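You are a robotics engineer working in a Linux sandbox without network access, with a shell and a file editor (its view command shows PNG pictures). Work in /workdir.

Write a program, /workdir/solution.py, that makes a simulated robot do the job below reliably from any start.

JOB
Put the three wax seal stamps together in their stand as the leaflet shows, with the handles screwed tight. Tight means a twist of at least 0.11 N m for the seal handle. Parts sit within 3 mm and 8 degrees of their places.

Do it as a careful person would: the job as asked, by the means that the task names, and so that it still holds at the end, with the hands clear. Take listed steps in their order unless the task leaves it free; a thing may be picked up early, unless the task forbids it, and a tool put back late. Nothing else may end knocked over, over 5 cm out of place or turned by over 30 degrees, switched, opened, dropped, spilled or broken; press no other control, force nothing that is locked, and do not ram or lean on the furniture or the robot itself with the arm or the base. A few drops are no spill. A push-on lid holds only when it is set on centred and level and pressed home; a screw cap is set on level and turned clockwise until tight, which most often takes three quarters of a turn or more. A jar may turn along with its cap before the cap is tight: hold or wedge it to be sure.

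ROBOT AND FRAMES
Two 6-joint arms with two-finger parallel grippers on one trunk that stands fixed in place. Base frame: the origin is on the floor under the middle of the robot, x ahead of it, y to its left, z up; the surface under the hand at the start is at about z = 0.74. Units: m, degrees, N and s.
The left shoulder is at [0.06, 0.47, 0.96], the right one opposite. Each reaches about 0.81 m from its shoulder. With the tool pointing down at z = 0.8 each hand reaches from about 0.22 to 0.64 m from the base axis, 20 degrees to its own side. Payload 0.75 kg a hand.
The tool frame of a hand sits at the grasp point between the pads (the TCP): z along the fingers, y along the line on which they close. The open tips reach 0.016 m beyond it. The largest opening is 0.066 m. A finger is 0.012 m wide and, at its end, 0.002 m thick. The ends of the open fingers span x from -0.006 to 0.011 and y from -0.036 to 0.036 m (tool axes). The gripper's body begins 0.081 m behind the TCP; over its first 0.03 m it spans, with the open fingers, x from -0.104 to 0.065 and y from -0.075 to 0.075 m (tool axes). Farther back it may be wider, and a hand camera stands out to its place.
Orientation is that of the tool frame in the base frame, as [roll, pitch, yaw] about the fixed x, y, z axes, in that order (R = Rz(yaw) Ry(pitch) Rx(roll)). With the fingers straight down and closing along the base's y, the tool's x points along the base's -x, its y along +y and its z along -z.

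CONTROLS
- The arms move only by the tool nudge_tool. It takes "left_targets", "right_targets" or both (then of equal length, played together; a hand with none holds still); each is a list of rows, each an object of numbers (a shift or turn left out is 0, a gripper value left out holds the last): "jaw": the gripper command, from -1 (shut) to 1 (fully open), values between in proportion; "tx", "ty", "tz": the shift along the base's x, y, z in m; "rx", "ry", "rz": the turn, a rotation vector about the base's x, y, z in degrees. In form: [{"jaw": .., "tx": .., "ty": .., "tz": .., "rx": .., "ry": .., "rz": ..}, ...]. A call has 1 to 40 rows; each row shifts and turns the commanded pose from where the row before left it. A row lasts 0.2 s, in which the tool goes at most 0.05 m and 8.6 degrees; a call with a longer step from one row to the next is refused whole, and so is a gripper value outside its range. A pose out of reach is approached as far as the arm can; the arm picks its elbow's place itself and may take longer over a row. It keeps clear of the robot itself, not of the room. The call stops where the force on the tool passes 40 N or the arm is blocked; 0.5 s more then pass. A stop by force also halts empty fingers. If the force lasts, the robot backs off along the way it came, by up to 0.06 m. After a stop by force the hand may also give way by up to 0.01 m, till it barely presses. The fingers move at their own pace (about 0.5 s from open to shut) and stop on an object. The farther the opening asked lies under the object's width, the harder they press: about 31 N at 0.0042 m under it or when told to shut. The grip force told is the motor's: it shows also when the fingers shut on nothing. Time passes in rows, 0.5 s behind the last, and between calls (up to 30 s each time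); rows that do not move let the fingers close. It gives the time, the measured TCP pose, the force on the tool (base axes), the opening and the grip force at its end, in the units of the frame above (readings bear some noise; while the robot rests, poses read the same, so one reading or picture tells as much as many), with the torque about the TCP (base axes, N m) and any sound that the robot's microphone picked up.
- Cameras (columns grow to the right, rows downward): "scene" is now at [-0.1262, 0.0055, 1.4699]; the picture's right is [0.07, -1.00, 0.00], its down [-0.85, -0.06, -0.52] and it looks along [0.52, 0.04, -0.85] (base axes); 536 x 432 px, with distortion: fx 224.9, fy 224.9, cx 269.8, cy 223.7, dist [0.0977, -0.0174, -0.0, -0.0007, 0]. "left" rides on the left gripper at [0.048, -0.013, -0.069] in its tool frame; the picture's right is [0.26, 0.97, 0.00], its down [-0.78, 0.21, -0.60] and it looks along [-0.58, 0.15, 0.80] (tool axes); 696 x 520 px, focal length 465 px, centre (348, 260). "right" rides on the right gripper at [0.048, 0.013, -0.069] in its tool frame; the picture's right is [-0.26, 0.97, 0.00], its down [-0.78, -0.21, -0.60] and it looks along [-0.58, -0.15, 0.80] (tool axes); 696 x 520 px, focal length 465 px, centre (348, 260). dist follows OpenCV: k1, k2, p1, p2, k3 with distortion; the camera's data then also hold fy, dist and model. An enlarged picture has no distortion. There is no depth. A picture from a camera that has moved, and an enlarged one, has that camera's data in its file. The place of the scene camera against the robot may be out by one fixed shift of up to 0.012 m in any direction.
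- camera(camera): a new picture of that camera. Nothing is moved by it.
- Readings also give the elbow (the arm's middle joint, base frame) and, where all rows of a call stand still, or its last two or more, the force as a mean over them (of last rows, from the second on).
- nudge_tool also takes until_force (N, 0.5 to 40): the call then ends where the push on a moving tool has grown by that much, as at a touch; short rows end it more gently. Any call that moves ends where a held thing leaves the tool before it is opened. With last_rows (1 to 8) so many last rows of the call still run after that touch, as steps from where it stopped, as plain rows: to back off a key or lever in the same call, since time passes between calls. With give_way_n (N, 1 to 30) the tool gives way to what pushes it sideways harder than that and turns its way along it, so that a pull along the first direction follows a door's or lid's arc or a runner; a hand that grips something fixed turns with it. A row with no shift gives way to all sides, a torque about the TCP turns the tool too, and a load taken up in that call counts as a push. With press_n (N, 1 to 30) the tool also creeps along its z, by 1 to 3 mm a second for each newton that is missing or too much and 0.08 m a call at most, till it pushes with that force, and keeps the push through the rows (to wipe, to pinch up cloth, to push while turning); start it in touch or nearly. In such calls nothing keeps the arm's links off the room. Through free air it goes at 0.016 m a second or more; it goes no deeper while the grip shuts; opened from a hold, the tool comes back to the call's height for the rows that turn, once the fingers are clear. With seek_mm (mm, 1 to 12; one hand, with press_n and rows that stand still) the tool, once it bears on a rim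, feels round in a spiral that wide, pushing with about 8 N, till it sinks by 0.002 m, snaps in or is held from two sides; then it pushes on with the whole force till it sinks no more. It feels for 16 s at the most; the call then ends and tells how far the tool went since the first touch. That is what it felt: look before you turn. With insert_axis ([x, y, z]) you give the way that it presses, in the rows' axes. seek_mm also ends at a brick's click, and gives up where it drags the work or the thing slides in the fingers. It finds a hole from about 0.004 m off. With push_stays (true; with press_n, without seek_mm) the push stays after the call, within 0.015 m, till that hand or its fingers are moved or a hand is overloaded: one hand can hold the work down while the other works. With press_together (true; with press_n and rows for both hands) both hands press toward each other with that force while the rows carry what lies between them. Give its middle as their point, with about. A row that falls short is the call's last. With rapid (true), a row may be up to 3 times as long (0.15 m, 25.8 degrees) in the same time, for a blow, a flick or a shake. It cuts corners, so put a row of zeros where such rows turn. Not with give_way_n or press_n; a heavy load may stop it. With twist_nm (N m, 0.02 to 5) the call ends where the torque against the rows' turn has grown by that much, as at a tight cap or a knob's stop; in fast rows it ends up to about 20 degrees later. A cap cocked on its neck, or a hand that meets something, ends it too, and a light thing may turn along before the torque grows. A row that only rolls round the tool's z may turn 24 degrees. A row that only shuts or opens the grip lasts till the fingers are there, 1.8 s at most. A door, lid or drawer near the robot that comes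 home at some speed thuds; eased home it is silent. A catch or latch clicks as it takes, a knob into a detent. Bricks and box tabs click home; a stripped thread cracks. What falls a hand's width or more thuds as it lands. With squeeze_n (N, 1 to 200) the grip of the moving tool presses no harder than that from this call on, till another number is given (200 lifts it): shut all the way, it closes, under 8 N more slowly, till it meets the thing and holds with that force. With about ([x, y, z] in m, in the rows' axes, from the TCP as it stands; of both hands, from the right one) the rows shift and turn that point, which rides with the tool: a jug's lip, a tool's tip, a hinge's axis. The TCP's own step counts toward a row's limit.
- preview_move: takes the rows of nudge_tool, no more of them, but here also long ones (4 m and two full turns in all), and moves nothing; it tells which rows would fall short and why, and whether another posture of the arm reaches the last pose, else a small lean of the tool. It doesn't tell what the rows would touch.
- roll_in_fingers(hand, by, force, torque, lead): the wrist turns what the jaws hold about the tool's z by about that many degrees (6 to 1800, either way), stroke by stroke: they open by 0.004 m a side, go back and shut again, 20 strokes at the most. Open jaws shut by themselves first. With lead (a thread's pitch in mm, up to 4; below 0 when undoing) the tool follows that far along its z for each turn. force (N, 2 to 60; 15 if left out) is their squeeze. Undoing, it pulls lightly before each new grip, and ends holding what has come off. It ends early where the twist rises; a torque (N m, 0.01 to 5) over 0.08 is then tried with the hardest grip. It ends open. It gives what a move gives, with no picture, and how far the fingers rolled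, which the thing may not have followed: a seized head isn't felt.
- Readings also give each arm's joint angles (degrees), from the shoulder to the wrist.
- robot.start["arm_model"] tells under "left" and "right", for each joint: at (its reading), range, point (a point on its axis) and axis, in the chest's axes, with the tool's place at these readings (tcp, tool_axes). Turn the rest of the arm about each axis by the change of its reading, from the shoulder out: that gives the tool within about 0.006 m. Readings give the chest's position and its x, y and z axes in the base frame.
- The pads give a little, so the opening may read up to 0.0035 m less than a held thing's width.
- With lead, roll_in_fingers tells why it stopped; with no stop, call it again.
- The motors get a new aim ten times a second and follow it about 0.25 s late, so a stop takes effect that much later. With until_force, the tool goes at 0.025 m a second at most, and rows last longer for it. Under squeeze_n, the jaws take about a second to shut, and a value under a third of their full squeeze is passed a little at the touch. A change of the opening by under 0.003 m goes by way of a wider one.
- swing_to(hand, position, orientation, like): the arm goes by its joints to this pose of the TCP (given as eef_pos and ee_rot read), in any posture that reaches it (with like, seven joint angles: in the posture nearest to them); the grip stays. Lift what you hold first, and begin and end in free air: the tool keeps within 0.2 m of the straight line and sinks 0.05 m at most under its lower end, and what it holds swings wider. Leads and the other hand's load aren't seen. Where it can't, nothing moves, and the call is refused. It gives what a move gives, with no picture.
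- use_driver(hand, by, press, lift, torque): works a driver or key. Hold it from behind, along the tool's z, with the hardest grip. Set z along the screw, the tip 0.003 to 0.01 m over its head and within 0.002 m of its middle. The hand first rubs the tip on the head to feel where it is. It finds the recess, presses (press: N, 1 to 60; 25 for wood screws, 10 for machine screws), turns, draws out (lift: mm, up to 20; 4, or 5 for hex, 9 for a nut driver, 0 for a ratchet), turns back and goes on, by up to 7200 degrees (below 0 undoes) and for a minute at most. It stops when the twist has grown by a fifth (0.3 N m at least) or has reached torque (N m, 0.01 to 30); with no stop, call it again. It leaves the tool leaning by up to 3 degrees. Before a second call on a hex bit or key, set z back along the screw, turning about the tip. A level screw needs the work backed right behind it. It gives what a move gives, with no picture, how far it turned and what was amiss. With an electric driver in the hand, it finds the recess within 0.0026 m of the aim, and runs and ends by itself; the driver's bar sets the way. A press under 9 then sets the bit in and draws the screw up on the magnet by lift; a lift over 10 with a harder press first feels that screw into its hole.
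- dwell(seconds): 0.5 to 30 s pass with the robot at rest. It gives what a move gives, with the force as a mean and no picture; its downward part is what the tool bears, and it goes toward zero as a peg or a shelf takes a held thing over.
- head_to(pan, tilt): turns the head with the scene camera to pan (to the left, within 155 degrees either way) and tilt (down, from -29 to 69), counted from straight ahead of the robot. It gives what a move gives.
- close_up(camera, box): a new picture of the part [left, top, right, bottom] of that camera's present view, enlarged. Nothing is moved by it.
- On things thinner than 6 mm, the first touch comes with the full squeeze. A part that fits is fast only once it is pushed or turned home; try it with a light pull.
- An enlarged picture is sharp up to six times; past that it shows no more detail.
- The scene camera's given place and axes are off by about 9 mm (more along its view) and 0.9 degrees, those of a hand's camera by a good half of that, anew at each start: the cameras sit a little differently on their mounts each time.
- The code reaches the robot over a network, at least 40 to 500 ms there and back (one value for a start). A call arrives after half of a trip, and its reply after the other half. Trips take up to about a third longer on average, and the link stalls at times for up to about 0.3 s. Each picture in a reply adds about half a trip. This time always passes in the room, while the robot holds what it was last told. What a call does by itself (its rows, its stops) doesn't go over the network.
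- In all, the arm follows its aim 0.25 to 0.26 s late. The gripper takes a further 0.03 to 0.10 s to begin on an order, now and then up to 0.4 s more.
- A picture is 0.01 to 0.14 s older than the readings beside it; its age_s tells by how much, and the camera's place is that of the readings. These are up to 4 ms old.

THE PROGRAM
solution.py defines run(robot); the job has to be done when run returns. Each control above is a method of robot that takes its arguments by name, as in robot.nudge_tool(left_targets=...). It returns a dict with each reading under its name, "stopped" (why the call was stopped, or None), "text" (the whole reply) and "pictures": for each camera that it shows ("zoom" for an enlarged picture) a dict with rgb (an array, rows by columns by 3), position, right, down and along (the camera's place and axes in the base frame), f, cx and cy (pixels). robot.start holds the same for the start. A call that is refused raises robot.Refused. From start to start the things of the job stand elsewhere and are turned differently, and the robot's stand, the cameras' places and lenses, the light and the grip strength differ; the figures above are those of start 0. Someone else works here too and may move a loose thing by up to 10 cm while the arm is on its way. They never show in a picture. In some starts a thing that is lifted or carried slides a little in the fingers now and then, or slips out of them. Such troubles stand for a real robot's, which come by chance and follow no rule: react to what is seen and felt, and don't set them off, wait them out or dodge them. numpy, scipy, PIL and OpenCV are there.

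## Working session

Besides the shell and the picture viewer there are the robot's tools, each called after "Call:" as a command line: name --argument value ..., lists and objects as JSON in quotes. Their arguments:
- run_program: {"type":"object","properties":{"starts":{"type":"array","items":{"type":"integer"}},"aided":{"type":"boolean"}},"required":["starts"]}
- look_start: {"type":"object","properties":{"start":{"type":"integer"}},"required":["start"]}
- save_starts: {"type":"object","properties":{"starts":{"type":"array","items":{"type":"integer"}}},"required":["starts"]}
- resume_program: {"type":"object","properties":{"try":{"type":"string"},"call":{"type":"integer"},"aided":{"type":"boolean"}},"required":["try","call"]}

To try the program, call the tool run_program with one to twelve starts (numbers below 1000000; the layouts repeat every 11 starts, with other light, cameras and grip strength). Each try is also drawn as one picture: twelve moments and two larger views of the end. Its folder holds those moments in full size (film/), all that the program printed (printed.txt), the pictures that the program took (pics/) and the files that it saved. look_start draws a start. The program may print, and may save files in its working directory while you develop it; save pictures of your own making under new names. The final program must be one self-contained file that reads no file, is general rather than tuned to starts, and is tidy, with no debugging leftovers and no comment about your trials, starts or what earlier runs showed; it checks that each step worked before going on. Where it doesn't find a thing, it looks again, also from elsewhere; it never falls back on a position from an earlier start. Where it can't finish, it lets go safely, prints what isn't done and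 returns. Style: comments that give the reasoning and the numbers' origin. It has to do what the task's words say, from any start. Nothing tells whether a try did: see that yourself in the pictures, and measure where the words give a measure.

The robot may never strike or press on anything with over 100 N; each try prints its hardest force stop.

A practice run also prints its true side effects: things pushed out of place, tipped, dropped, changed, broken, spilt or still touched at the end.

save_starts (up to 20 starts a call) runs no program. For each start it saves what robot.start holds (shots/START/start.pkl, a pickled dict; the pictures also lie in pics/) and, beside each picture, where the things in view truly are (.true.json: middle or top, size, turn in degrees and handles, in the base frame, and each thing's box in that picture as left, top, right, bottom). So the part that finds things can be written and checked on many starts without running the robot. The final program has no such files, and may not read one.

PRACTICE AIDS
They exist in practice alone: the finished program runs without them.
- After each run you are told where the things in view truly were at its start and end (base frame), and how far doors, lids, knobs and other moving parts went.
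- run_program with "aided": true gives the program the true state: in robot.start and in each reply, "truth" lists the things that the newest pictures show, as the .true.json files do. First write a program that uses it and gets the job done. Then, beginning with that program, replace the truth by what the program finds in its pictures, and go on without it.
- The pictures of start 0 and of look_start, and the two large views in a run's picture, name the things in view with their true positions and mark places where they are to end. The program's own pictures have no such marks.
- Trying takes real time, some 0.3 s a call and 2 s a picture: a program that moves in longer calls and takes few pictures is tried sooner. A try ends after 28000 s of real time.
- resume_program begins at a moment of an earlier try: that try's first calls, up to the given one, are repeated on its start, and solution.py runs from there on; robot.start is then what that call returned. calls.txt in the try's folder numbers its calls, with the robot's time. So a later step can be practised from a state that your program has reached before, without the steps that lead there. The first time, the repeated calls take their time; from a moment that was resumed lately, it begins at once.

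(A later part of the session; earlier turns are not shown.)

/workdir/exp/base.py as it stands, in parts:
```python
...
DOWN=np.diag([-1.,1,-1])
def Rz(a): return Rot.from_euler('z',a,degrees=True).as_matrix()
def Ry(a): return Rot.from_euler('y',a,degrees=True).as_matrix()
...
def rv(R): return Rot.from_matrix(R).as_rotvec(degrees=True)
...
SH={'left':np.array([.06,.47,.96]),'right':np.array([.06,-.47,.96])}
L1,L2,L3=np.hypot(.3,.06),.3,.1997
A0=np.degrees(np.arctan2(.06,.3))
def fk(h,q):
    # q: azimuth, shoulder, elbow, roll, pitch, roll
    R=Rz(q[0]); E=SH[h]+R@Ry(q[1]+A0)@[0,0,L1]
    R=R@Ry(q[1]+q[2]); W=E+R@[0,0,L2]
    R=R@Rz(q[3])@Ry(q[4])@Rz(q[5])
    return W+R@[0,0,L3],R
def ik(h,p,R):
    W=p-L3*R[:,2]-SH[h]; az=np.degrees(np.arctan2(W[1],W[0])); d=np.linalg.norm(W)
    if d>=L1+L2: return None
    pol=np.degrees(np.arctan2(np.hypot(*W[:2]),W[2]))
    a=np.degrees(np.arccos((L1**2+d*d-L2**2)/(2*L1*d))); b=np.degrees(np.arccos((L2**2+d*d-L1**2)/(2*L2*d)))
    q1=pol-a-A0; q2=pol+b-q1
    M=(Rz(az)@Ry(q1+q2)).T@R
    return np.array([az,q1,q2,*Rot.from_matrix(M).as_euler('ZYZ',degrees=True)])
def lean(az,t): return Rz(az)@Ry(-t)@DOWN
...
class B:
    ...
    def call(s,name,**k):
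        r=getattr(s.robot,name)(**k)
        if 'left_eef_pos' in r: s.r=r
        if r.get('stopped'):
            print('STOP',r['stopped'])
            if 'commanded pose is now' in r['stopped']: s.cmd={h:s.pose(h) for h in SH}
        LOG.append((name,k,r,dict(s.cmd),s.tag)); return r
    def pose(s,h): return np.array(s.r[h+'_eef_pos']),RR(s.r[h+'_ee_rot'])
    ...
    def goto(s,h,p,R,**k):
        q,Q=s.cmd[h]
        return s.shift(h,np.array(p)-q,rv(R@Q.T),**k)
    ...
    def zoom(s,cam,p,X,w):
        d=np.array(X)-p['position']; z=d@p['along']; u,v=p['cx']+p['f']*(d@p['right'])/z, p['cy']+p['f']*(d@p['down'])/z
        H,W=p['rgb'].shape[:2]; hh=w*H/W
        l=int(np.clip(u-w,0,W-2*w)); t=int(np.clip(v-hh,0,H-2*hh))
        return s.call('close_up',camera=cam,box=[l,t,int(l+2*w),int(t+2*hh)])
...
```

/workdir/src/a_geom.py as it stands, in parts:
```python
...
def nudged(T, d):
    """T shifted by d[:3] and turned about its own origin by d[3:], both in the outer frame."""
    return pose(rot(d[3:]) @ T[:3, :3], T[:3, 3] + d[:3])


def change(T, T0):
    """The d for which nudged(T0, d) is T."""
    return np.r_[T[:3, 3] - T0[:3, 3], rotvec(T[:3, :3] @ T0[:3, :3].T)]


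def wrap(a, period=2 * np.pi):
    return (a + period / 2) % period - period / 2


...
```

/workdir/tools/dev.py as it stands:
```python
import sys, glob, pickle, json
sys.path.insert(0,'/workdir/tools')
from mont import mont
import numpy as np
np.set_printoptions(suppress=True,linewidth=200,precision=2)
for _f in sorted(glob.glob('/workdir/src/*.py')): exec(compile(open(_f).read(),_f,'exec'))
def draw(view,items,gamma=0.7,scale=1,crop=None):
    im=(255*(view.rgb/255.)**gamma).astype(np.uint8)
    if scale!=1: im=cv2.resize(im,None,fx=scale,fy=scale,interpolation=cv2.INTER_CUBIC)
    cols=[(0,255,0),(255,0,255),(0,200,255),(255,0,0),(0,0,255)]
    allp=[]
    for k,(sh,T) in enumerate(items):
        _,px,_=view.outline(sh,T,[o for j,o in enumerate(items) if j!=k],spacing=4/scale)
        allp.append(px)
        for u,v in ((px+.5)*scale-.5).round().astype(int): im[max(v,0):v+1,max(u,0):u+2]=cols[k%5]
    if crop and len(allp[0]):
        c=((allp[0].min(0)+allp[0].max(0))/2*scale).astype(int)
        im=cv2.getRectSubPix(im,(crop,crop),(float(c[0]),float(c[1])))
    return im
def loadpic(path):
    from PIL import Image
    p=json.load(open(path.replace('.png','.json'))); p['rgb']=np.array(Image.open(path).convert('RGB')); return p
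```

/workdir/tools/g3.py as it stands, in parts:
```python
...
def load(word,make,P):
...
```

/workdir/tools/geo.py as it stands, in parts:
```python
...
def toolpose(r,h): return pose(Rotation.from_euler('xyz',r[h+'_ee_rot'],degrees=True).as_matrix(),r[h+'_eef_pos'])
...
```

```bash
cd /workdir; cat tools/g2.py; python3 -c "
import pickle,numpy as np
o=pickle.load(open('/tmp/standobs.pkl','rb'));print(len(o),o[0])
L=pickle.load(open('runs/008_start7/log.pkl','rb'))
print([ (n,list(k)[:1],'truth' in r,t[:12]) for n,k,r,c,t in L[:16]])
r=L[6][2]; print(r['text'][:1500]); print(r.keys())
print(L[0][2]['arm_model']['left'])
"
```

```text
from geo import *
O,meta=pickle.load(open('/tmp/standobs.pkl','rb'))
obs=[];i=0
for run in ('008_start7','008_start12','008_start9'):
    for name,k,r,cmd,tag in pickle.load(open(f'/workdir/runs/{run}/log.pkl','rb')):
        if name=='camera' and tag=='stand':
            v=View(r['pictures'][k['camera']]); mask_dark(v)
            if i%2==0: obs.append([v,O[i][0],None])
            i+=1
P=dict(PS); P.update(lab0=6,lab1=19,labw=80)
free=[k for k in P if k not in('L',)]
for reach in (5,3,2,1.5): P=shapefit(obs,lambda P,k:stand(P),P,free,3,reach)
pickle.dump(P,open('/tmp/PS.pkl','wb'))
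sh=stand(P)
mont([draw(o[0],[(sh,o[1])],scale=2)[:620] for o in (obs[3],obs[8])],1,1)
2 [[array([[-0.2574576 ,  0.96628842, -0.0015092 , -0.123848  ],
       [ 0.796061  ,  0.21298705,  0.56650102, -0.02792498],
       [ 0.54772481,  0.14464858, -0.82405966,  0.29046502],
       [ 0.        ,  0.        ,  0.        ,  1.        ]]), None, 0.5410205788422262], [array([[ 0.16030069,  0.98687639, -0.01945978, -0.08864945],
       [ 0.80149841, -0.11863203,  0.58611155,  0.01567888],
       [ 0.57611109, -0.10955107, -0.80999665,  0.26584971],
       [ 0.        ,  0.        ,  0.        ,  1.        ]]), None, 0.5009146693356467], [array([[ 0.69693401,  0.71553186, -0.04792855, -0.05191189],
       [ 0.60129406, -0.54662842,  0.58278884,  0.05140229],
       [ 0.39080487, -0.43498451, -0.81120899,  0.27744859],
       [ 0.        ,  0.        ,  0.        ,  1.        ]]), None, 0.491364602388978], [array([[ 0.41081029,  0.90590866, -0.1027833 , -0.01349874],
       [ 0.59886397, -0.18311563,  0.77963492, -0.0085624 ],
       [ 0.6874568 , -0.38183527, -0.61774184,  0.23192336],
       [ 0.        ,  0.        ,  0.        ,  1.        ]]), None, 0.4600564870916643], [array([[-0.08274908,  0.98924369, -0.12062137, -0.05977352],
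       [ 0.43720842,  0.14480287,  0.88762657, -0.07650395],
       [ 0.8955453 ,  0.0207136 , -0.44448798,  0.17254359],
       [ 0.        ,  0.        ,  0.        ,  1.        ]]), None, 0.42891989500711064], [array([[ 0.8659737 ,  0.47364099, -0.16047977,  0.01739734],
       [ 0.35743459, -0.36177705,  0.86102142, -0.03754175],
       [ 0.34975714, -0.80298292, -0.48258508,  0.22428547],
       [ 0.        ,  0.        ,  0.        ,  1.        ]]), None, 0.48476990242699725], [array([[ 0.52232695,  0.83390372, -0.17826706, -0.00942036],
       [ 0.38146535, -0.04152629,  0.92344992, -0.06905456],
       [ 0.76266555, -0.55034548, -0.33979568,  0.17460415],
       [ 0.        ,  0.        ,  0.        ,  1.        ]]), None, 0.4641784719722313], [array([[ 0.41490375,  0.90501119, -0.09385962, -0.070084  ],
       [ 0.62693755, -0.20960152,  0.75034426, -0.02832499],
       [ 0.65939683, -0.37016477, -0.65434996,  0.20557574],
       [ 0.        ,  0.        ,  0.        ,  1.        ]]), None, 0.4587666235797578], [array([[ 0.51262205,  0.83905812, -0.18220894,  0.02728542],
       [ 0.36283017, -0.01935385,  0.93165428, -0.05192713],
       [ 0.77818565, -0.54369743, -0.31435681,  0.16487009],
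       [ 0.        ,  0.        ,  0.        ,  1.        ]]), None, 0.4229241517311146], [array([[ 0.90945612,  0.33541061, -0.24574233,  0.01602742],
       [ 0.28085654, -0.05972584,  0.95788957, -0.08751579],
       [ 0.30660916, -0.94017687, -0.14852029,  0.17216427],
       [ 0.        ,  0.        ,  0.        ,  1.        ]]), None, 0.49242534766965707], [array([[-0.04197234,  0.98341639, -0.17643844, -0.03698237],
       [ 0.16969257,  0.18104501,  0.96872449, -0.09579223],
       [ 0.98460284,  0.01071934, -0.17447734,  0.15862007],
       [ 0.        ,  0.        ,  0.        ,  1.        ]]), None, 0.45986607211383923], [array([[ 0.24782922,  0.96829185, -0.03148936,  0.11323543],
       [ 0.75099856, -0.17147745,  0.63764932, -0.04035995],
       [ 0.61203092, -0.1816766 , -0.7696829 ,  0.28715259],
       [ 0.        ,  0.        ,  0.        ,  1.        ]]), None, 0.5869245163628797], [array([[-0.16887597,  0.98338489, -0.06659625,  0.08374496],
       [ 0.74040659,  0.1711684 ,  0.64999959,  0.00790963],
       [ 0.65059895,  0.06046101, -0.75701088,  0.26095281],
       [ 0.        ,  0.        ,  0.        ,  1.        ]]), None, 0.5865009635937787], [array([[-0.71602828,  0.69551799, -0.05965092,  0.05159377],
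       [ 0.53653987,  0.60299397,  0.59035857,  0.051038  ],
       [ 0.44657415,  0.39070834, -0.80493386,  0.27301397],
       [ 0.        ,  0.        ,  0.        ,  1.        ]]), None, 0.6170591576421849], [array([[-0.46233551,  0.88631478,  0.02630556, -0.00152222],
       [ 0.51241635,  0.24284919,  0.82368304, -0.01451583],
       [ 0.72365417,  0.39429732, -0.56643999,  0.2289365 ],
       [ 0.        ,  0.        ,  0.        ,  1.        ]]), None, 0.5561362534901556], [array([[ 0.00622035,  0.9949677 ,  0.10000288,  0.03557584],
       [ 0.36568549, -0.09534138,  0.9258424 , -0.07977062],
       [ 0.9307177 ,  0.03081053, -0.36443831,  0.17676208],
       [ 0.        ,  0.        ,  0.        ,  1.        ]]), None, 0.5448473342994664], [array([[-0.88657426,  0.45910891,  0.0566135 , -0.02045325],
       [ 0.2775119 ,  0.42995425,  0.85914288, -0.03172697],
       [ 0.37009893,  0.77740489, -0.50859456,  0.22097972],
       [ 0.        ,  0.        ,  0.        ,  1.        ]]), None, 0.6232828937258238], [array([[-0.5657415 ,  0.81829288,  0.10165295, -0.00483949],
       [ 0.32146888,  0.10535185,  0.94104131, -0.06691772],
       [ 0.75933807,  0.56506438, -0.32265761,  0.17678706],
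       [ 0.        ,  0.        ,  0.        ,  1.        ]]), None, 0.5434732236385225], [array([[-0.45741504,  0.88916982,  0.01218635,  0.06239478],
       [ 0.5466131 ,  0.27033167,  0.79254962, -0.02694086],
       [ 0.70141685,  0.36918534, -0.60968565,  0.19987649],
       [ 0.        ,  0.        ,  0.        ,  1.        ]]), None, 0.5897651288965782], [array([[-0.57123889,  0.81152054,  0.12296561, -0.05159366],
       [ 0.30293466,  0.06921565,  0.9504945 , -0.05474574],
       [ 0.76283466,  0.58020997, -0.28537637,  0.16512044],
       [ 0.        ,  0.        ,  0.        ,  1.        ]]), None, 0.5050496197627939], [array([[-0.93250911,  0.32973861,  0.14730648, -0.02334425],
       [ 0.20579297,  0.14997745,  0.96703465, -0.06898239],
       [ 0.29677602,  0.93208326, -0.20771323,  0.17191351],
       [ 0.        ,  0.        ,  0.        ,  1.        ]]), None, 0.6591670156543461], [array([[-0.06103876,  0.98595789,  0.15543906,  0.00298402],
       [ 0.1220591 , -0.14718746,  0.98154848, -0.09597488],
       [ 0.99064416,  0.07888526, -0.11136099,  0.16865535],
       [ 0.        ,  0.        ,  0.        ,  1.        ]]), None, 0.5335205561588614], [array([[-0.29112712,  0.95421311,  0.0687192 , -0.13475585],
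       [ 0.77346965,  0.19249231,  0.60389686, -0.03898133],
       [ 0.56301839,  0.22896297, -0.79409461,  0.28121814],
       [ 0.        ,  0.        ,  0.        ,  1.        ]]), None, 0.4408994436517415], [array([[ 0.14883516,  0.98740992,  0.05356997, -0.1006815 ],
       [ 0.77650068, -0.15024392,  0.61194237,  0.01195381],
       [ 0.61228653, -0.04948143, -0.78908605,  0.2564368 ],
       [ 0.        ,  0.        ,  0.        ,  1.        ]]), None, 0.4733236008143072], [array([[ 0.69279044,  0.72050178,  0.03030824, -0.06359891],
       [ 0.58055693, -0.58217315,  0.56923464,  0.05423325],
       [ 0.42777922, -0.37676466, -0.82161629,  0.27088172],
       [ 0.        ,  0.        ,  0.        ,  1.        ]]), None, 0.48814412785125705], [array([[ 0.41323182,  0.90931532, -0.04883769, -0.01211673],
       [ 0.57667924, -0.21980769,  0.78684537, -0.0091076 ],
       [ 0.70475564, -0.35331322, -0.6152148 ,  0.22874584],
       [ 0.        ,  0.        ,  0.        ,  1.        ]]), None, 0.4159189599323946], [array([[-0.07346782,  0.9928956 , -0.09359919, -0.05563065],
       [ 0.38869067,  0.1149385 ,  0.91417105, -0.07905617],
       [ 0.91843456,  0.03078102, -0.39437354,  0.16499721],
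       [ 0.        ,  0.        ,  0.        ,  1.        ]]), None, 0.4734222705080269], [array([[ 0.87250658,  0.47536365, -0.11296756,  0.01628148],
       [ 0.33526692, -0.41428369,  0.84614722, -0.02782825],
       [ 0.35542701, -0.7761433 , -0.52083896,  0.2212    ],
       [ 0.        ,  0.        ,  0.        ,  1.        ]]), None, 0.46585988914939386], [array([[ 0.53869584,  0.83303536, -0.12593205, -0.00817707],
       [ 0.3562903 , -0.08980294,  0.93004981, -0.06282789],
       [ 0.76345531, -0.54588233, -0.34517889,  0.16961254],
       [ 0.        ,  0.        ,  0.        ,  1.        ]]), None, 0.4309416172243973], [array([[ 0.41064807,  0.91145972, -0.02468493, -0.07455187],
       [ 0.59801226, -0.24879352,  0.76189443, -0.02513758],
       [ 0.68829463, -0.32763237, -0.64723066,  0.19517914],
       [ 0.        ,  0.        ,  0.        ,  1.        ]]), None, 0.40485935189088845], [array([[ 0.52871105,  0.83728934, -0.13932404,  0.03448438],
       [ 0.34409691, -0.06137848,  0.93692582, -0.04932921],
       [ 0.77592651, -0.54330401, -0.32056016,  0.16181562],
       [ 0.        ,  0.        ,  0.        ,  1.        ]]), None, 0.41306332155728914], [array([[ 0.91830355,  0.31606957, -0.23836655,  0.02325197],
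       [ 0.28804435, -0.12041697,  0.9500159 , -0.07302296],
       [ 0.27156774, -0.94106311, -0.20162139,  0.16759949],
       [ 0.        ,  0.        ,  0.        ,  1.        ]]), None, 0.49654004540394747], [array([[-0.0292619 ,  0.98783464, -0.15273001, -0.02621804],
       [ 0.09431582,  0.15484237,  0.98342685, -0.09971674],
       [ 0.99511219,  0.01437208, -0.09769942,  0.15195924],
       [ 0.        ,  0.        ,  0.        ,  1.        ]]), None, 0.5423123771033095], [array([[ 0.20480752,  0.97861892, -0.01894444,  0.11961512],
       [ 0.78946807, -0.15371828,  0.59423132, -0.0260235 ],
       [ 0.5786139 , -0.13665908, -0.80407105,  0.29545473],
       [ 0.        ,  0.        ,  0.        ,  1.        ]]), None, 0.5077889259455466], [array([[-0.22351184,  0.97429526, -0.02812824,  0.0862918 ],
       [ 0.77168874,  0.19451385,  0.60552527,  0.02210769],
       [ 0.59543173,  0.11363582, -0.79532883,  0.26978879],
       [ 0.        ,  0.        ,  0.        ,  1.        ]]), None, 0.5467184494722968], [array([[-0.73771236,  0.67481405, -0.02016102,  0.04945245],
       [ 0.54528733,  0.61318833,  0.57154335,  0.05744544],
       [ 0.39804799,  0.41064104, -0.82032416,  0.28207084],
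       [ 0.        ,  0.        ,  0.        ,  1.        ]]), None, 0.5763547370212045], [array([[-0.485047  ,  0.87364194,  0.0384601 ,  0.00552597],
       [ 0.5334544 ,  0.26075234,  0.80463322, -0.00733593],
       [ 0.69293276,  0.41080164, -0.59252528,  0.23205479],
       [ 0.        ,  0.        ,  0.        ,  1.        ]]), None, 0.5335420613574999], [array([[ 0.0051885 ,  0.9974007 ,  0.07186734,  0.05077644],
       [ 0.3842361 , -0.06833965,  0.92070208, -0.07385872],
       [ 0.92322029,  0.02283696, -0.38359194,  0.17719279],
       [ 0.        ,  0.        ,  0.        ,  1.        ]]), None, 0.4930439287255535], [array([[-0.89922474,  0.42651774,  0.09735241, -0.02066463],
       [ 0.29845188,  0.43536186,  0.84934476, -0.0282365 ],
       [ 0.31987708,  0.79280683, -0.51878318,  0.22613301],
       [ 0.        ,  0.        ,  0.        ,  1.        ]]), None, 0.5717575512178185], [array([[-0.58512017,  0.80510288,  0.09717887,  0.00412766],
       [ 0.32465787,  0.12274999,  0.93783245, -0.06293398],
       [ 0.74312291,  0.58029457, -0.33320648,  0.17615223],
       [ 0.        ,  0.        ,  0.        ,  1.        ]]), None, 0.5602120626786439], [array([[-0.47486548,  0.87962664,  0.02756348,  0.06641487],
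       [ 0.57899401,  0.28867548,  0.76251715, -0.02122957],
       [ 0.6627735 ,  0.37805216, -0.64638058,  0.20675122],
       [ 0.        ,  0.        ,  0.        ,  1.        ]]), None, 0.5211861628009044], [array([[-0.58087662,  0.80527365,  0.11881374, -0.03380295],
       [ 0.32449917,  0.09522311,  0.94108068, -0.0507708 ],
       [ 0.74651366,  0.58520673, -0.31662351,  0.16784336],
       [ 0.        ,  0.        ,  0.        ,  1.        ]]), None, 0.483978800778533], [array([[-0.94149449,  0.2896605 ,  0.17229316, -0.01944485],
       [ 0.21914644,  0.13776198,  0.96591743, -0.07295872],
       [ 0.25605267,  0.94716336, -0.19318021,  0.17417169],
       [ 0.        ,  0.        ,  0.        ,  1.        ]]), None, 0.5813792591280408], [array([[-0.03386342,  0.99146921,  0.12586531,  0.02349193],
       [ 0.14202312, -0.11988564,  0.98257665, -0.09531861],
       [ 0.98928393,  0.05114919, -0.13675182,  0.16368582],
       [ 0.        ,  0.        ,  0.        ,  1.        ]]), None, 0.5249089890506092], [array([[-0.26693237,  0.96360345,  0.01467996, -0.11834492],
       [ 0.76725463,  0.2032741 ,  0.60827623, -0.03118802],
       [ 0.58315302,  0.17363188, -0.79358965,  0.29088655],
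       [ 0.        ,  0.        ,  0.        ,  1.        ]]), None, 0.5800382681986626], [array([[ 0.16572144,  0.98611694,  0.0104776 , -0.08714765],
       [ 0.77187824, -0.13631568,  0.62098472,  0.01178164],
       [ 0.61379181, -0.09482305, -0.78375264,  0.26658177],
       [ 0.        ,  0.        ,  0.        ,  1.        ]]), None, 0.509803819104925], [array([[ 0.69929211,  0.71480382,  0.00678493, -0.05502628],
       [ 0.56543688, -0.55892377,  0.60653553,  0.04795452],
       [ 0.43734618, -0.42030906, -0.79502743,  0.27799094],
       [ 0.        ,  0.        ,  0.        ,  1.        ]]), None, 0.5381792090872715], [array([[ 0.43012426,  0.89997222, -0.07101496, -0.00611577],
       [ 0.55890235, -0.20368813,  0.80382791, -0.00565268],
       [ 0.70895788, -0.38543632, -0.59060779,  0.23045815],
       [ 0.        ,  0.        ,  0.        ,  1.        ]]), None, 0.5078466331478253], [array([[-0.05403937,  0.99093918, -0.12296049, -0.04712506],
       [ 0.38653228,  0.13429954,  0.9124453 , -0.07576023],
       [ 0.92069134,  0.00177977, -0.39028744,  0.17432517],
       [ 0.        ,  0.        ,  0.        ,  1.        ]]), None, 0.4798764870684851], [array([[ 0.87321099,  0.47478504, -0.10991692,  0.01722553],
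       [ 0.31852138, -0.38531235,  0.86607074, -0.03313753],
       [ 0.36884508, -0.79127338, -0.48768816,  0.2225581 ],
       [ 0.        ,  0.        ,  0.        ,  1.        ]]), None, 0.5348855479986858], [array([[ 0.53229864,  0.83334357, -0.14898543, -0.00404971],
       [ 0.35742716, -0.06170129,  0.93190063, -0.06417272],
       [ 0.7674008 , -0.54930087, -0.33070313,  0.17485709],
       [ 0.        ,  0.        ,  0.        ,  1.        ]]), None, 0.4802232326341522], [array([[ 0.42690736,  0.90252268, -0.05659428, -0.06549363],
       [ 0.58131948, -0.22595709,  0.78167196, -0.02592052],
       [ 0.6926888 , -0.36660087, -0.62111676,  0.20201038],
       [ 0.        ,  0.        ,  0.        ,  1.        ]]), None, 0.497737140192007], [array([[ 0.53971279,  0.82732561, -0.15569986,  0.03949989],
       [ 0.32697731, -0.03558065,  0.94436214, -0.04839832],
       [ 0.77575508, -0.56059465, -0.28972003,  0.16464515],
       [ 0.        ,  0.        ,  0.        ,  1.        ]]), None, 0.47479598990822897], [array([[ 0.9155048 ,  0.34255884, -0.21096067,  0.0201477 ],
       [ 0.25697546, -0.09447303,  0.9617892 , -0.07629348],
       [ 0.3095393 , -0.93473434, -0.17451973,  0.17268114],
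       [ 0.        ,  0.        ,  0.        ,  1.        ]]), None, 0.5231487513523472], [array([[ 0.00456983,  0.98422662, -0.17685328, -0.02045633],
       [ 0.14187961,  0.17442785,  0.97439474, -0.09364026],
       [ 0.98987337, -0.0295447 , -0.13884458,  0.16179917],
       [ 0.        ,  0.        ,  0.        ,  1.        ]]), None, 0.5163188520178412], [array([[ 0.24127167,  0.96859688,  0.06006713,  0.09237866],
       [ 0.75038497, -0.22545009,  0.62136515, -0.03566118],
       [ 0.61539449, -0.10484434, -0.78121526,  0.29719369],
       [ 0.        ,  0.        ,  0.        ,  1.        ]]), None, 0.5857535934165928], [array([[-0.18181594,  0.98247724,  0.04100523,  0.06082399],
       [ 0.74734444,  0.11096069,  0.6551061 ,  0.00430635],
       [ 0.63907687,  0.14975376, -0.75442333,  0.26955405],
       [ 0.        ,  0.        ,  0.        ,  1.        ]]), None, 0.5828668170919576], [array([[-0.71665428,  0.69720065,  0.01782977,  0.03302919],
       [ 0.54373626,  0.54253273,  0.64031954,  0.03539113],
       [ 0.43675797,  0.46858243, -0.76790168,  0.27561305],
       [ 0.        ,  0.        ,  0.        ,  1.        ]]), None, 0.6354647829438553], [array([[-0.44826297,  0.88718159,  0.10940357, -0.01508826],
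       [ 0.53345646,  0.16729416,  0.82911813, -0.01957219],
       [ 0.71727576,  0.43002499, -0.54826452,  0.22996468],
       [ 0.        ,  0.        ,  0.        ,  1.        ]]), None, 0.5547965395333516], [array([[ 0.01346263,  0.98532109,  0.17017964,  0.02500728],
       [ 0.39619799, -0.16152105,  0.90384628, -0.07875822],
       [ 0.9180664 ,  0.05525668, -0.39255673,  0.18519754],
       [ 0.        ,  0.        ,  0.        ,  1.        ]]), None, 0.5052369678196464], [array([[-0.87939137,  0.46689353,  0.09317317, -0.02669797],
       [ 0.28532943,  0.36017139,  0.88817998, -0.0429943 ],
       [ 0.38112718,  0.80764286, -0.44995008,  0.21674443],
       [ 0.        ,  0.        ,  0.        ,  1.        ]]), None, 0.6424438083634538], [array([[-0.55073919,  0.81967587,  0.1575367 , -0.01546341],
       [ 0.31418496,  0.02872245,  0.9489272 , -0.08256278],
       [ 0.77328789,  0.57210706, -0.27334841,  0.17191138],
       [ 0.        ,  0.        ,  0.        ,  1.        ]]), None, 0.6156430111542226], [array([[-0.45603801,  0.88501007,  0.09373641,  0.04749405],
       [ 0.55074001,  0.19790721,  0.81087495, -0.03869689],
       [ 0.69908138,  0.42141419, -0.57766366,  0.20272567],
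       [ 0.        ,  0.        ,  0.        ,  1.        ]]), None, 0.5777045154129592], [array([[-0.55607612,  0.81186327,  0.1779252 , -0.05756727],
       [ 0.30303793, -0.0012891 ,  0.95297763, -0.05761375],
       [ 0.7739169 ,  0.58384618, -0.24530852,  0.159955  ],
       [ 0.        ,  0.        ,  0.        ,  1.        ]]), None, 0.49737232376272783], [array([[-0.92038888,  0.35938965,  0.15402401, -0.01800983],
       [ 0.19580552,  0.0826747 ,  0.97715152, -0.08593627],
       [ 0.33844425,  0.92951814, -0.14646336,  0.17018137],
       [ 0.        ,  0.        ,  0.        ,  1.        ]]), None, 0.667274354346721], [array([[-0.05349979,  0.97520664,  0.21473189, -0.00220829],
       [ 0.16684659, -0.20328697,  0.96479875, -0.09195577],
       [ 0.98453034,  0.08744382, -0.15183409,  0.17513737],
       [ 0.        ,  0.        ,  0.        ,  1.        ]]), None, 0.5260761127470712]]
[('start', [], True, ''), ('head_to', ['pan'], True, ''), ('nudge_tool', ['right_targets'], True, ''), ('nudge_tool', ['left_targets'], True, ''), ('camera', ['camera'], True, 'scene'), ('nudge_tool', ['left_targets'], True, 'stand'), ('nudge_tool', ['left_targets'], True, 'stand'), ('camera', ['camera'], True, 'stand'), ('nudge_tool', ['left_targets'], True, 'stand'), ('camera', ['camera'], True, 'stand'), ('nudge_tool', ['left_targets'], True, 'stand'), ('camera', ['camera'], True, 'stand'), ('nudge_tool', ['left_targets'], True, 'stand'), ('camera', ['camera'], True, 'stand'), ('nudge_tool', ['left_targets'], True, 'stand'), ('camera', ['camera'], True, 'stand')]
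time: 14.5
left_eef_pos: [0.4185, 0.0535, 0.9289]
left_ee_rot: [-179.8, 0.0, -179.9]
left_wrist_force: [-15.9, 18.8, -4.5]
left_mean force: [-15.17, 18.1, -4.43]
left_torque: [-0.27, -0.12, -0.01]
left_gripper_width: 0.0659
left_grip_force: 0.1
left_joint angles: [49.2, 43.3, 0.0, 48.3, 0.2, 88.2, 49.3]
left_elbow: [0.2229, 0.281, 1.137]
right_eef_pos: [0.2991, -0.4002, 0.9833]
right_ee_rot: [179.6, -0.8, 179.9]
right_wrist_force: [6.6, 2.2, 1.1]
right_mean force: [6.31, 2.28, 0.3]
right_torque: [-0.1, 0.14, -0.03]
right_gripper_width: 0.0659
right_grip_force: 0.0
right_joint angles: [15.8, -18.3, 0.0, 123.8, 0.6, 75.2, 15.6]
right_elbow: [0.024, -0.4798, 1.264]
left joints allow a turn about the tool's z of: [220.0, -120.0]
chest position: [-0.0001, -0.0, 0.96]
chest axes: [[1.0, 0.0, 0.0], [0.0, 1.0, 0.0], [0.0, 0.0, 1.0]]
head pan, tilt: [0.0, 47.9]
dict_keys(['stopped', 'text', 'time', 'left_eef_pos', 'left_ee_rot', 'left_wrist_force', 'left_mean force', 'left_torque', 'left_gripper_width', 'left_grip_force', 'left_joint angles', 'left_elbow', 'right_eef_pos', 'right_ee_rot', 'right_wrist_force', 'right_mean force', 'right_torque', 'right_gripper_width', 'right_grip_force', 'right_joint angles', 'right_elbow', "left joints allow a turn about the tool's z of", 'chest position', 'chest axes', 'head pan, tilt', 'truth', 'pictures'])
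{'at': [50.66, 10.34, 0.0, 74.91, 0.07, 95.54, 50.57], 'range': [[-175.0, 175.0], [-104.0, 70.0], [0.0, 0.0], [2.0, 178.0], [-175.0, 175.0], [-105.0, 126.0], [-175.0, 175.0]], 'point': [[0.06, 0.47, -0.048], [0.06, 0.47, 0.0], [0.06, 0.47, 0.0], [0.1313, 0.3831, 0.2844], [0.2576, 0.2289, 0.301], [0.3208, 0.1518, 0.3093], [0.3198, 0.1529, 0.2046]], 'axis': [[0.0, 0.0, -1.0], [0.7734, 0.634, 0.0], [0.0, 0.0, 0.0], [0.7734, 0.634, 0.0], [-0.6318, 0.7707, -0.0829], [0.7734, 0.6339, -0.0012], [0.0096, -0.0098, 0.9999]], 'slides': [False, False, False, False, False, False, False], 'tcp': [0.319, 0.1538, 0.1096], 'tool_axes': [[-1.0, 0.0008, 0.0089], [0.0009, 1.0, 0.0098], [-0.0088, 0.0098, -0.9999]]}
```

```bash
cd /workdir; cat > tools/k1.py <<'E'
from geo import *
from scipy.optimize import least_squares
exec(open('/workdir/exp/base.py').read().split('class B')[0])
O,meta=pickle.load(open('/tmp/standobs.pkl','rb'))
D=[];i=0
for run in ('008_start7','008_start12','008_start9'):
    last=None
    for name,k,r,cmd,tag in pickle.load(open(f'/workdir/runs/{run}/log.pkl','rb')):
        if 'left_eef_pos' in r: last=r
        if name=='camera' and tag=='stand':
            h=k['camera']; T=toolpose(last,h); q=ik(h,T[:3,3],T[:3,:3]); qc=ik(h,*cmd[h])
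            v=r['pictures'][h]; told=pose(np.array([v['right'],v['down'],v['along']]).T,v['position'])
            D.append((run,h,q,qc,inv(T)@told,O[i][0],last[h+'_joint angles'])); i+=1
pickle.dump(D,open('/tmp/kin.pkl','wb'))
for run in ('008_start7','008_start12','008_start9'):
  for h in ('left','right'):
    S=pose(p=(.54,-.03 if '7' in run[4:] else .02,.749))
    print(run,h)
    for d in D:
        if d[0]==run and d[1]==h:
            Tt=S@inv(d[5])@inv(d[4]); qt=ik(h,Tt[:3,3],Tt[:3,:3]); p,R=fk(h,d[2])
            if run=='008_start7': print(d[2].round(0),(d[3]-d[2]).round(1),(wrap(qt-d[2],360)).round(1) if qt is not None else None,((Tt[:3,3]-p)*1e3).round(1),rv(R.T@Tt[:3,:3]).round(1))
E
cd tools; python3 k1.py
```

```text
008_start7 left
[-49.  43.  48.  -0.  88. -49.] [-0.2  1.3 -2.6  0.1  1.5 -0.1] [ 1.2 -2.   3.1 -1.9  0.1  1.3] [-2.9 11.2  3.5] [ 0.5  2.1 -0. ]
[-46.  44.  56.  -1.  80. -21.] [-0.2  1.2 -1.7  0.7  1.1 -0.4] [ 0.6 -1.5  2.6 -0.7 -0.6 -0.3] [-2.7  7.6  0.7] [ 0.5  0.7 -1. ]
[-41.  44.  58.  -1.  78.  19.] [-0.5  0.1 -0.5  1.3 -0.2 -0.8] [ 1.1 -0.6  0.7 -1.5  0.6  0.5] [0.4 6.8 2.6] [ 1.6  0.  -0.9]
[-50.  43.  68.   3.  51. -11.] [-0.5 -1.3 -1.   1.4  0.3 -1.4] [ 1.3 -0.6  0.1 -2.1  2.   0.5] [1.3 9.6 3. ] [ 1.   1.8 -2.1]
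[-52.  46.  64.  26.  50. -55.] [-0.3  1.2 -2.7  0.1  1.6 -0.1] [ 1.1 -0.5  0.3 -2.1  1.7  0.7] [ 1.8 11.7 -0.5] [-0.9  2.1 -1.7]
[-39.  43.  68. -20.  51.  47.] [-0.4  0.1 -0.8  1.6 -0.8 -1.6] [ 1.2 -0.4  0.4 -2.1  0.7  1. ] [2.8 6.2 2.8] [ 1.1 -0.8 -1.4]
[-46.  43.  73.  -1.  29.   1.] [-0.6  0.6 -1.   3.3  0.3 -3.5] [ 1.1 -0.8  1.6 -1.5 -0.4  0.5] [ 2.9 10.5 -1. ] [ 0.1  0.4 -1.8]
[-42.  49.  57.  -1.  60.  -1.] [-0.3  0.9 -2.   1.4  0.5 -1.4] [ 1.  -0.6  0.4 -1.3  1.4 -0.2] [0.6 8.5 2.7] [ 0.8  1.2 -1.8]
[-51.  46.  72.   7.  25. -10.] [-0.5 -1.6 -1.1  2.5  0.5 -2.8] [ 1.3 -0.6  0.3 -2.9  1.7  1.1] [ 4.9 11.2  0.3] [ 0.2  1.6 -2.5]
[-34.  47.  70. -52.  42.  80.] [-0.4  0.1 -0.9  1.1 -1.1 -1.3] [ 1.7  0.3 -1.3 -1.7  2.9 -0.4] [6.9 6.9 6.7] [ 1.4 -1.3 -2.3]
[-57.  45.  73.  52.  41. -81.] [-0.5  1.3 -2.7 -0.6  1.7  0.1] [ 0.9 -1.   2.1  0.2  0.6 -2. ] [ 2.8 15.5 -2.2] [-1.8  0.7 -2. ]
008_start7 right
[45. 32. 68.  0. 80. 45.] [ 0.1  0.8 -1.2 -0.3  0.5  0.2] [ 1.6  0.2 -0.6 -3.8  0.7  1.7] [-0.5  0.7  1.6] [ 2.8 -2.5 -0.5]
[42. 35. 72.  1. 73. 17.] [ 0.1  1.  -0.6 -0.8  0.2  0.3] [ 3.1 -0.4  1.7 -6.5 -1.7  5.4] [-5.4  3.8 -4.1] [ 5.6 -2.5  0.1]
[ 36.  36.  73.   1.  72. -25.] [ 0.3  0.2  0.1 -1.3 -0.9  0.7] [ 1.8 -1.1  2.1 -5.  -1.6  2.8] [-2.6 -2.2 -0.2] [ 4.6  1.3 -0.7]
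[45. 34. 83. -1. 44.  5.] [ 0.6 -1.4 -0.6 -1.8 -0.   2. ] [ 2.1 -0.3  1.2 -6.1 -1.   4. ] [-5.2  2.1 -2. ] [ 3.5 -0.7 -2.4]
[ 48.  37.  81. -27.  40.  55.] [ 0.4  1.2 -2.2 -0.4  1.7  0.7] [ 1.9  0.4 -0.1 -5.2  0.6  3.1] [-4.5  7.3  0.9] [ 1.6 -2.2 -2.6]
[ 34.  36.  81.  24.  47. -55.] [ 0.5  0.2 -0.3 -1.4 -1.3  1.3] [ 1.8 -1.3  2.9 -5.2 -3.4  2.5] [-6.8 -1.6 -5.3] [ 3.2  2.2 -2.3]
[ 41.  36.  87.   9.  23. -12.] [ 0.7  0.6 -0.7 -3.9 -0.2  4.3] [ 1.9 -1.1  2.1 -8.5 -1.4  6.5] [-10.2   1.1  -0.7] [ 2.2  0.2 -2.9]
[37. 40. 73.  2. 52. -4.] [ 0.3  0.8 -1.3 -1.4  0.1  1.4] [ 1.8 -1.   2.4 -5.5 -2.4  3. ] [-4.1  0.4 -2. ] [ 3.8 -0.8 -2.2]
[46. 38. 86.  1. 18.  0.] [ 0.5 -1.7 -0.5 -4.6 -0.2  4.7] [ 1.6 -0.6  1.  -7.5  0.2  5.7] [-9.9  3.1 -0.1] [ 1.3  0.4 -2.7]
[ 29.  41.  81.  56.  43. -90.] [ 0.3  0.1 -0.2  0.2 -1.5 -0. ] [ 1.4 -1.2  2.7 -3.1 -2.9  0.2] [-10.4  -1.7  -8.8] [ 1.1  3.  -2.3]
[ 53.  36.  89. -60.  33.  88.] [ 0.5  1.3 -2.3  1.   1.8 -0.1] [ 2.   0.5  0.7 -6.2  0.7  4. ] [-9.  10.5 -0.7] [-0.3 -2.5 -3.2]
008_start12 left
008_start12 right
008_start9 left
008_start9 right
```

```bash
cd /workdir; cat > tools/k2.py <<'E'
from geo import *
from scipy.optimize import least_squares
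exec(open('/workdir/exp/base.py').read().split('class B')[0])
D=pickle.load(open('/tmp/kin.pkl','rb'))
def frames(h,q):
    R0=Rz(q[0]); E=SH[h]+R0@Ry(q[1]+A0)@[0,0,L1]; R1=R0@Ry(q[1]+q[2]); W=E+R1@[0,0,L2]; R2=R1@Rz(q[3]); R3=R2@Ry(q[4]); R4=R3@Rz(q[5])
    return [SH[h],SH[h],E,W,W,W],[UP,R0[:,1],R0[:,1],R1[:,2],R2[:,1],R3[:,2]],E,W,R4
def grav(h,q):
    P,A,E,W,R=frames(h,q)
    ms=[(0.8,(SH[h]+E)/2*0.6+0.4*E,1),(0.7,(E+W)/2,2),(0.9,W+R@[0,0,.08],5)]
    return np.array([sum(m*np.cross(c-P[j],[0,0,-9.8])@A[j] for m,c,l in ms if l>=j) for j in range(6)])
keys=sorted({d[:2] for d in D})
G=[grav(d[1],d[2]) for d in D]
prev={}
DIR=[]
for d in D:
    DIR.append(np.sign(d[2]-prev.get(d[:2],d[2]))); prev[d[:2]]=d[2]
def res(x,mode,show=False):
    out=[];pri=[]
    g=x[-18:]
    for d,tau,di in zip(D,G,DIR):
        k=keys.index(d[:2]); o=x[12*k:12*k+6]; m=x[12*k+6:12*k+12]
        q=d[2]+o+g[:6]*tau*mode[0]+g[6:12]*np.tanh(tau/.05)*mode[1]+g[12:]*di*mode[2]
        p,R=fk(d[1],q); C=pose(R,p)@nudged(d[4],m*np.r_[[MM]*3,[DEG]*3])
        S=pose(p=(.54,-.03 if '7' in d[0][4:] else .02,.749)); top=pose(p=(0,0,.022))
        e=change(C@d[5]@top,S@top)/np.r_[[MM]*3,[DEG]*3]
        out.append(e)
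    out=np.array(out)
    if show: print(mode,'rms',out.std(0),'med',np.median(np.abs(out),0),'\n g',g.reshape(3,6).round(2).tolist()); return out
    return np.r_[(out/[1,1,1,.4,.4,.4]).ravel(),(x[:-18].reshape(-1,12)/np.r_[[3]*6,5,5,5,.5,.5,.5]).ravel(),g/2]
for mode in ((0,0,0),(1,0,0),(1,1,0),(1,1,1)):
    s=least_squares(res,np.zeros(len(keys)*12+18),args=(mode,),loss='soft_l1',max_nfev=8)
    o=res(s.x,mode,True)
print(s.x[:-18].reshape(-1,12).round(1)); print(o[:22].round(1).T)
E
cd tools; time python3 k2.py
```

```text
(0, 0, 0) rms [1.35 1.72 1.5  0.31 0.83 0.38] med [0.98 1.01 0.85 0.19 0.67 0.27] 
 g [[0.0, 0.0, 0.0, 0.0, 0.0, 0.0], [0.0, 0.0, 0.0, 0.0, 0.0, 0.0], [0.0, 0.0, 0.0, 0.0, 0.0, 0.0]]
(1, 0, 0) rms [2.   2.56 3.57 0.52 0.91 0.51] med [1.21 1.4  1.32 0.3  0.74 0.33] 
 g [[0.0, -0.08, 0.31, 0.32, 0.47, 0.0], [0.0, 0.0, 0.0, 0.0, 0.0, 0.0], [0.0, 0.0, 0.0, 0.0, 0.0, 0.0]]
(1, 1, 0) rms [2.05 2.46 1.76 0.61 1.02 0.52] med [1.15 1.28 1.09 0.35 0.82 0.33] 
 g [[-0.0, -0.05, 0.27, 0.01, 0.41, 0.0], [0.0, -0.13, 0.05, 0.4, 0.05, 0.0], [0.0, 0.0, 0.0, 0.0, 0.0, 0.0]]
(1, 1, 1) rms [1.77 2.12 1.49 0.47 0.92 0.46] med [1.07 1.09 0.77 0.29 0.77 0.28] 
 g [[0.0, -0.04, 0.24, 0.05, 0.47, 0.0], [0.0, -0.16, 0.09, 0.31, 0.06, -0.0], [0.05, 0.02, 0.02, -0.0, 0.03, 0.02]]
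[[ 0.3  0.4 -0.5  1.7  1.1 -0.8 -0.3 -0.   0.2 -0.7 -0.1 -0.6]
 [ 0.1 -0.3  0.6 -1.4  0.4 -1.3  0.5 -0.1 -0.2  0.4  0.4 -1. ]
 [ 1.1 -0.2 -0.1 -1.8  0.9  0.2 -0.1  0.2  0.1 -0.2 -0.2  0.1]
 [ 0.9  0.2 -0.  -2.7 -0.8  0.3 -0.   0.3 -0.1  0.8 -0.1  0. ]
 [ 0.   0.1  0.2  0.5 -0.2 -0.3  0.4 -0.1 -0.  -0.5 -0.4 -0.3]
 [ 0.8 -0.4  0.1  0.4 -2.   0.1  0.4  0.2 -0.2 -0.2 -0.6 -0. ]]
[[ 4.9  1.4 -0.3 -0.1 -0.4 -1.2 -1.3 -0.2 -0.8 -1.3  0.1 -0.7 -1.  -0.   0.7 -1.2  1.7  3.7  0.8  3.6  3.8  0.1]
 [-0.7  0.2  1.1 -1.1 -1.   3.4  0.7  0.5 -0.1  2.  -1.7 -0.8 -0.8  2.6 -0.5 -3.2  0.9  1.6 -1.2  0.3  1.7 -4.4]
 [-0.5  1.   0.4 -0.1  0.8 -0.5  0.4 -0.2  0.8 -1.9  0.9 -3.5  0.7 -0.   0.1 -0.8  1.7 -0.7  0.3 -0.1  2.8  0.1]
 [ 0.3 -0.2  0.1 -0.2 -0.3  0.5  0.4 -0.2  0.   0.6  0.1  0.3  1.5  1.   0.6  0.4  0.7  0.4  0.2  0.4  0.7  0.2]
 [-0.3  0.8  0.1 -0.7 -0.3  0.1  0.6 -0.1 -0.6 -1.3  0.7  0.3  2.3  0.9  0.9  1.   1.   0.3  1.2 -0.4  0.1  1.6]
 [ 0.8  0.1  0.2 -0.1  0.1  0.2  0.3 -0.1  0.1  0.4  0.   0.6  1.6  0.8  0.5  0.2  0.6  0.7  0.3  0.4  0.2 -0.3]]
real	0m26.959s
user	0m29.939s
sys	0m0.036s
```

```bash
cd /workdir; python3 - <<'E'
s=open('tools/k2.py').read()
s=s[:s.index('for mode in')]+'''
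def gn(f,x,n=4):
    for it in range(n):
        r=f(x); J=np.array([(f(x+1e-3*e)-r)/1e-3 for e in np.eye(len(x))]).T
        d=np.zeros(len(x))
        for _ in range(5):
            w=1/np.sqrt(1+(r+J@d)**2) if it else np.ones(len(r)); w[len(D)*6:]=1
            d=-np.linalg.solve(J.T@(w[:,None]*J),J.T@(w*r))
        x=x+d
    return x
for mode in ((0,0,0),(1,0,0),(1,1,0),(1,1,1)):
    x=gn(lambda x:res(x,mode),np.zeros(len(keys)*12+18),3)
    o=res(x,mode,True)
print(x[:-18].reshape(-1,12).round(1)); print(o[:22].round(1).T)
'''
open('tools/k2.py','w').write(s)
E
cd tools; time python3 k2.py
```

```text
(0, 0, 0) rms [0.76 0.83 0.84 0.29 0.68 0.3 ] med [0.43 0.45 0.49 0.16 0.49 0.13] 
 g [[0.0, 0.0, 0.0, 0.0, 0.0, 0.0], [0.0, 0.0, 0.0, 0.0, 0.0, 0.0], [0.0, 0.0, 0.0, 0.0, 0.0, 0.0]]
(1, 0, 0) rms [0.74 0.83 0.81 0.28 0.67 0.3 ] med [0.4  0.4  0.5  0.14 0.52 0.13] 
 g [[0.0, -0.01, -0.35, 0.01, 0.51, 0.0], [0.0, 0.0, 0.0, 0.0, 0.0, 0.0], [0.0, 0.0, 0.0, 0.0, 0.0, 0.0]]
(1, 1, 0) rms [0.75 0.85 0.77 0.28 0.65 0.3 ] med [0.34 0.4  0.48 0.16 0.46 0.12] 
 g [[0.0, 0.04, -0.66, -1.01, 0.74, 0.0], [0.0, -0.5, 2.05, 0.29, -0.05, 0.0], [0.0, 0.0, 0.0, 0.0, 0.0, 0.0]]
(1, 1, 1) rms [0.77 0.85 0.73 0.28 0.65 0.3 ] med [0.33 0.41 0.48 0.16 0.44 0.14] 
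 g [[0.0, -0.0, -0.77, -1.2, 0.74, 0.0], [0.0, -0.19, 2.3, 0.3, -0.03, 0.0], [-0.0, 0.02, 0.0, -0.01, 0.0, 0.04]]
[[-0.2  1.1 -1.   2.2  2.5 -2.2  1.7  2.8 -0.2 -0.7 -0.1 -0.1]
 [ 0.3  0.4  0.2 -1.7  1.2 -2.   6.8 -0.5 -1.8  0.3  0.4 -0. ]
 [ 0.8 -0.1  0.6 -2.   1.3  0.3  0.8  3.8 -0.4 -0.3 -0.2 -0. ]
 [ 1.   0.1  1.  -3.6 -0.9  1.1  2.3  4.5 -0.6  1.1  0.1  0. ]
 [-0.1  0.   0.7  0.8  0.2 -0.8  5.9 -0.9  1.8 -0.8 -0.5 -0. ]
 [ 0.5 -1.9  3.7  0.5 -3.8 -0.4  1.9  4.6  2.5  0.3 -0.5 -0. ]]
[[ 1.4 -0.5 -0.2  0.4 -0.8  0.1 -0.2 -0.4  0.2  0.1  0.2  2.6 -0.5 -0.  -0.2 -0.6 -0.1  1.4 -0.1  0.7 -0.1 -0.6]
 [-0.5  0.1  0.1 -0.5  0.4  0.2  0.7 -0.3  0.4 -1.9 -0.1 -0.1 -0.6  0.  -0.7 -0.  -1.1  2.3 -0.3  1.2  0.1  0.2]
 [-0.4  0.8  0.  -0.5  0.7 -0.   0.1 -0.1 -0.1 -1.3  0.7 -1.4  1.6 -0.4  0.8  0.3  0.7 -1.3  0.1 -0.7 -0.2  0.6]
 [ 0.3 -0.2  0.1 -0.2 -0.2  0.2  0.3 -0.3  0.   0.1  0.2 -0.4  0.7  0.2  0.1  0.1  0.2  0.1 -0.4  0.1  0.2  0. ]
 [-0.1  1.   0.2 -0.5 -0.4  0.3  0.8  0.  -0.5 -1.   0.4 -0.4  1.5 -0.   0.2  0.3  0.4 -0.   0.5 -0.7  0.2  1.1]
 [ 0.6 -0.2  0.  -0.1  0.1  0.1  0.3 -0.3  0.1  0.2  0.1  0.   1.2  0.4  0.1 -0.1  0.1  0.3 -0.1  0.1 -0.2 -0.3]]
real	0m8.876s
user	0m10.243s
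sys	0m0.024s
```

```bash
cd /workdir
cat > exp/e5.py <<'E'
def main(b):
    rng=np.random.default_rng(1)
    S=np.array([0.54,0.02,0.771])
    for h,sg in (('right',-1),('left',1)):
        p=np.array([0.30,sg*0.40,0.98]); b.cmd[h]=(p,DOWN); b.tag='swing'
        r=b.call('swing_to',hand=h,position=p.tolist(),orientation=[180,0,180])
    print(r['text'][:300])
    for h,sg in (('left',1),('right',-1)):
        for c,az,t in (((.3,.3,.9),0,10),((.42,.12,.88),-30,20),((.52,.06,.87),-40,40),((.53,.0,.87),-20,50),((.6,.25,.87),-20,35)):
            c=np.array(c)*[1,sg,1]; b.tag='far'
            b.goto(h,c,lean(sg*az,t),hold=3)
            for i in range(9):
                n=(3,6,10)[i%3]; b.tag='n%d'%n
                b.goto(h,c+rng.uniform(-1,1,3)*[.015,.015,.03],lean(sg*az+rng.uniform(-10,10),t+rng.uniform(-5,5)),n=n,hold=1)
            b.tag='dwell'; b.call('dwell',seconds=2)
        if h=='left':
            for y,x,yy,az,t in ((.06,-.05,.07,0,8),(0,-.07,.03,-20,15),(-.06,-.07,-.01,-40,35),(.06,-.02,.1,-70,20)):
                b.tag='pocket %g'%y
                b.goto(h,[S[0]+x,S[1]+yy,.85],lean(az,t),hold=3)
                pic=b.call('camera',camera=h)['pictures'][h]
                b.zoom(h,pic,S+[0,y,0],110)
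        b.goto(h,[0.30,sg*0.40,0.98],DOWN)
E
cat exp/base.py exp/e5.py > solution.py
```

```text
(no output)
```

Call:
run_program --starts '[1,6]' --aided true

```text
start 1: the program ran to its end; ended at 281 s after 126 calls; force stops 0; side effects: none; picture: runs/009_start1/film.png
truly, at the start (base frame, m): square seal die middle [0.374, -0.067, 0.761], turned -110.0 degrees; seal collar middle [0.667, 0.317, 0.746], turned -123.0 degrees; hexagonal seal die middle [0.602, 0.198, 0.77], turned 109.0 degrees; seal collar middle [0.478, 0.22, 0.755], turned 77.0 degrees; oblong seal die middle [0.365, 0.316, 0.761], turned 23.0 degrees; seal collar middle [0.622, -0.273, 0.746], turned 40.0 degrees; seal handle middle [0.598, -0.212, 0.785], turned -34.0 degrees; seal handle middle [0.373, 0.188, 0.776], turned -17.0 degrees; seal handle middle [0.52, -0.136, 0.785], turned 78.0 degrees; seal stand middle [0.54, 0.02, 0.76], turned -90.0 degrees; seal project board middle [0.515, 0.02, 0.748], turned -90.0 degrees
truly, at the end (base frame, m): square seal die middle [0.374, -0.067, 0.761], turned -110.0 degrees; hexagonal seal die middle [0.602, 0.198, 0.77], turned 109.0 degrees; oblong seal die middle [0.365, 0.316, 0.761], turned 23.0 degrees; seal collar middle [0.622, -0.273, 0.746], turned 40.0 degrees; seal handle middle [0.598, -0.212, 0.785], turned -34.0 degrees; seal handle middle [0.373, 0.188, 0.776], turned -17.0 degrees; seal handle middle [0.52, -0.136, 0.785], turned 78.0 degrees
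time: 3.6
left_eef_pos: [0.3004, 0.3991, 0.9747]
left_ee_rot: [179.7, -1.4, -179.8]
left_wrist_force: [9.3, -3.8, 2.1]
left_torque: [0.08, 0.19, 0.04]
left_gripper_width: 0.0661
left_grip_force: 0.1
left_joint angles: [16.3, -16.9, 0.0, 124.4, 0.1, 74.0, 16.4]
left_elbow: [0.031, 0.479, 1.264]
right

start 6: the program ran to its end; ended at 271 s after 126 calls; force stops 0; side effects: none; picture: runs/009_start6/film.png
truly, at the start (base frame, m): square seal die middle [0.516, 0.219, 0.77], turned 88.0 degrees; seal collar middle [0.532, -0.129, 0.755], turned -12.0 degrees; hexagonal seal die middle [0.356, -0.123, 0.761], turned -100.0 degrees; seal collar middle [0.571, 0.212, 0.755], turned 135.0 degrees; oblong seal die middle [0.369, -0.011, 0.761], turned 115.0 degrees; seal collar middle [0.384, -0.196, 0.746], turned 180.0 degrees; seal handle middle [0.561, -0.234, 0.785], turned 24.0 degrees; seal handle middle [0.337, 0.158, 0.776], turned -169.0 degrees; seal handle middle [0.47, 0.109, 0.785], turned -163.0 degrees; seal project board middle [0.515, 0.02, 0.748], turned -90.0 degrees; seal stand middle [0.54, 0.02, 0.76], turned -90.0 degrees
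truly, at the end (base frame, m): square seal die middle [0.516, 0.219, 0.77], turned 88.0 degrees; seal collar middle [0.532, -0.129, 0.755], turned -12.0 degrees; hexagonal seal die middle [0.356, -0.123, 0.761], turned -100.0 degrees; seal collar middle [0.571, 0.212, 0.755], turned 135.0 degrees; oblong seal die middle [0.369, -0.011, 0.761], turned 115.0 degrees; seal collar middle [0.384, -0.196, 0.746], turned 180.0 degrees; seal handle middle [0.561, -0.234, 0.785], turned 24.0 degrees; seal handle middle [0.337, 0.158, 0.776], turned -169.0 degrees; seal handle middle [0.491, 0.149, 0.762], turned -160.0 degrees
time: 3.7
left_eef_pos: [0.3003, 0.3988, 0.9741]
left_ee_rot: [179.7, -1.6, -179.9]
left_wrist_force: [8.9, -3.9, 1.5]
left_torque: [0.02, 0.38, 0.04]
left_gripper_width: 0.066
left_grip_force: 0.0
left_joint angles: [16.3, -16.8, 0.0, 124.4, 0.2, 74.1, 16.3]
left_elbow: [0.031, 0.4779, 1.2638]
righ
```

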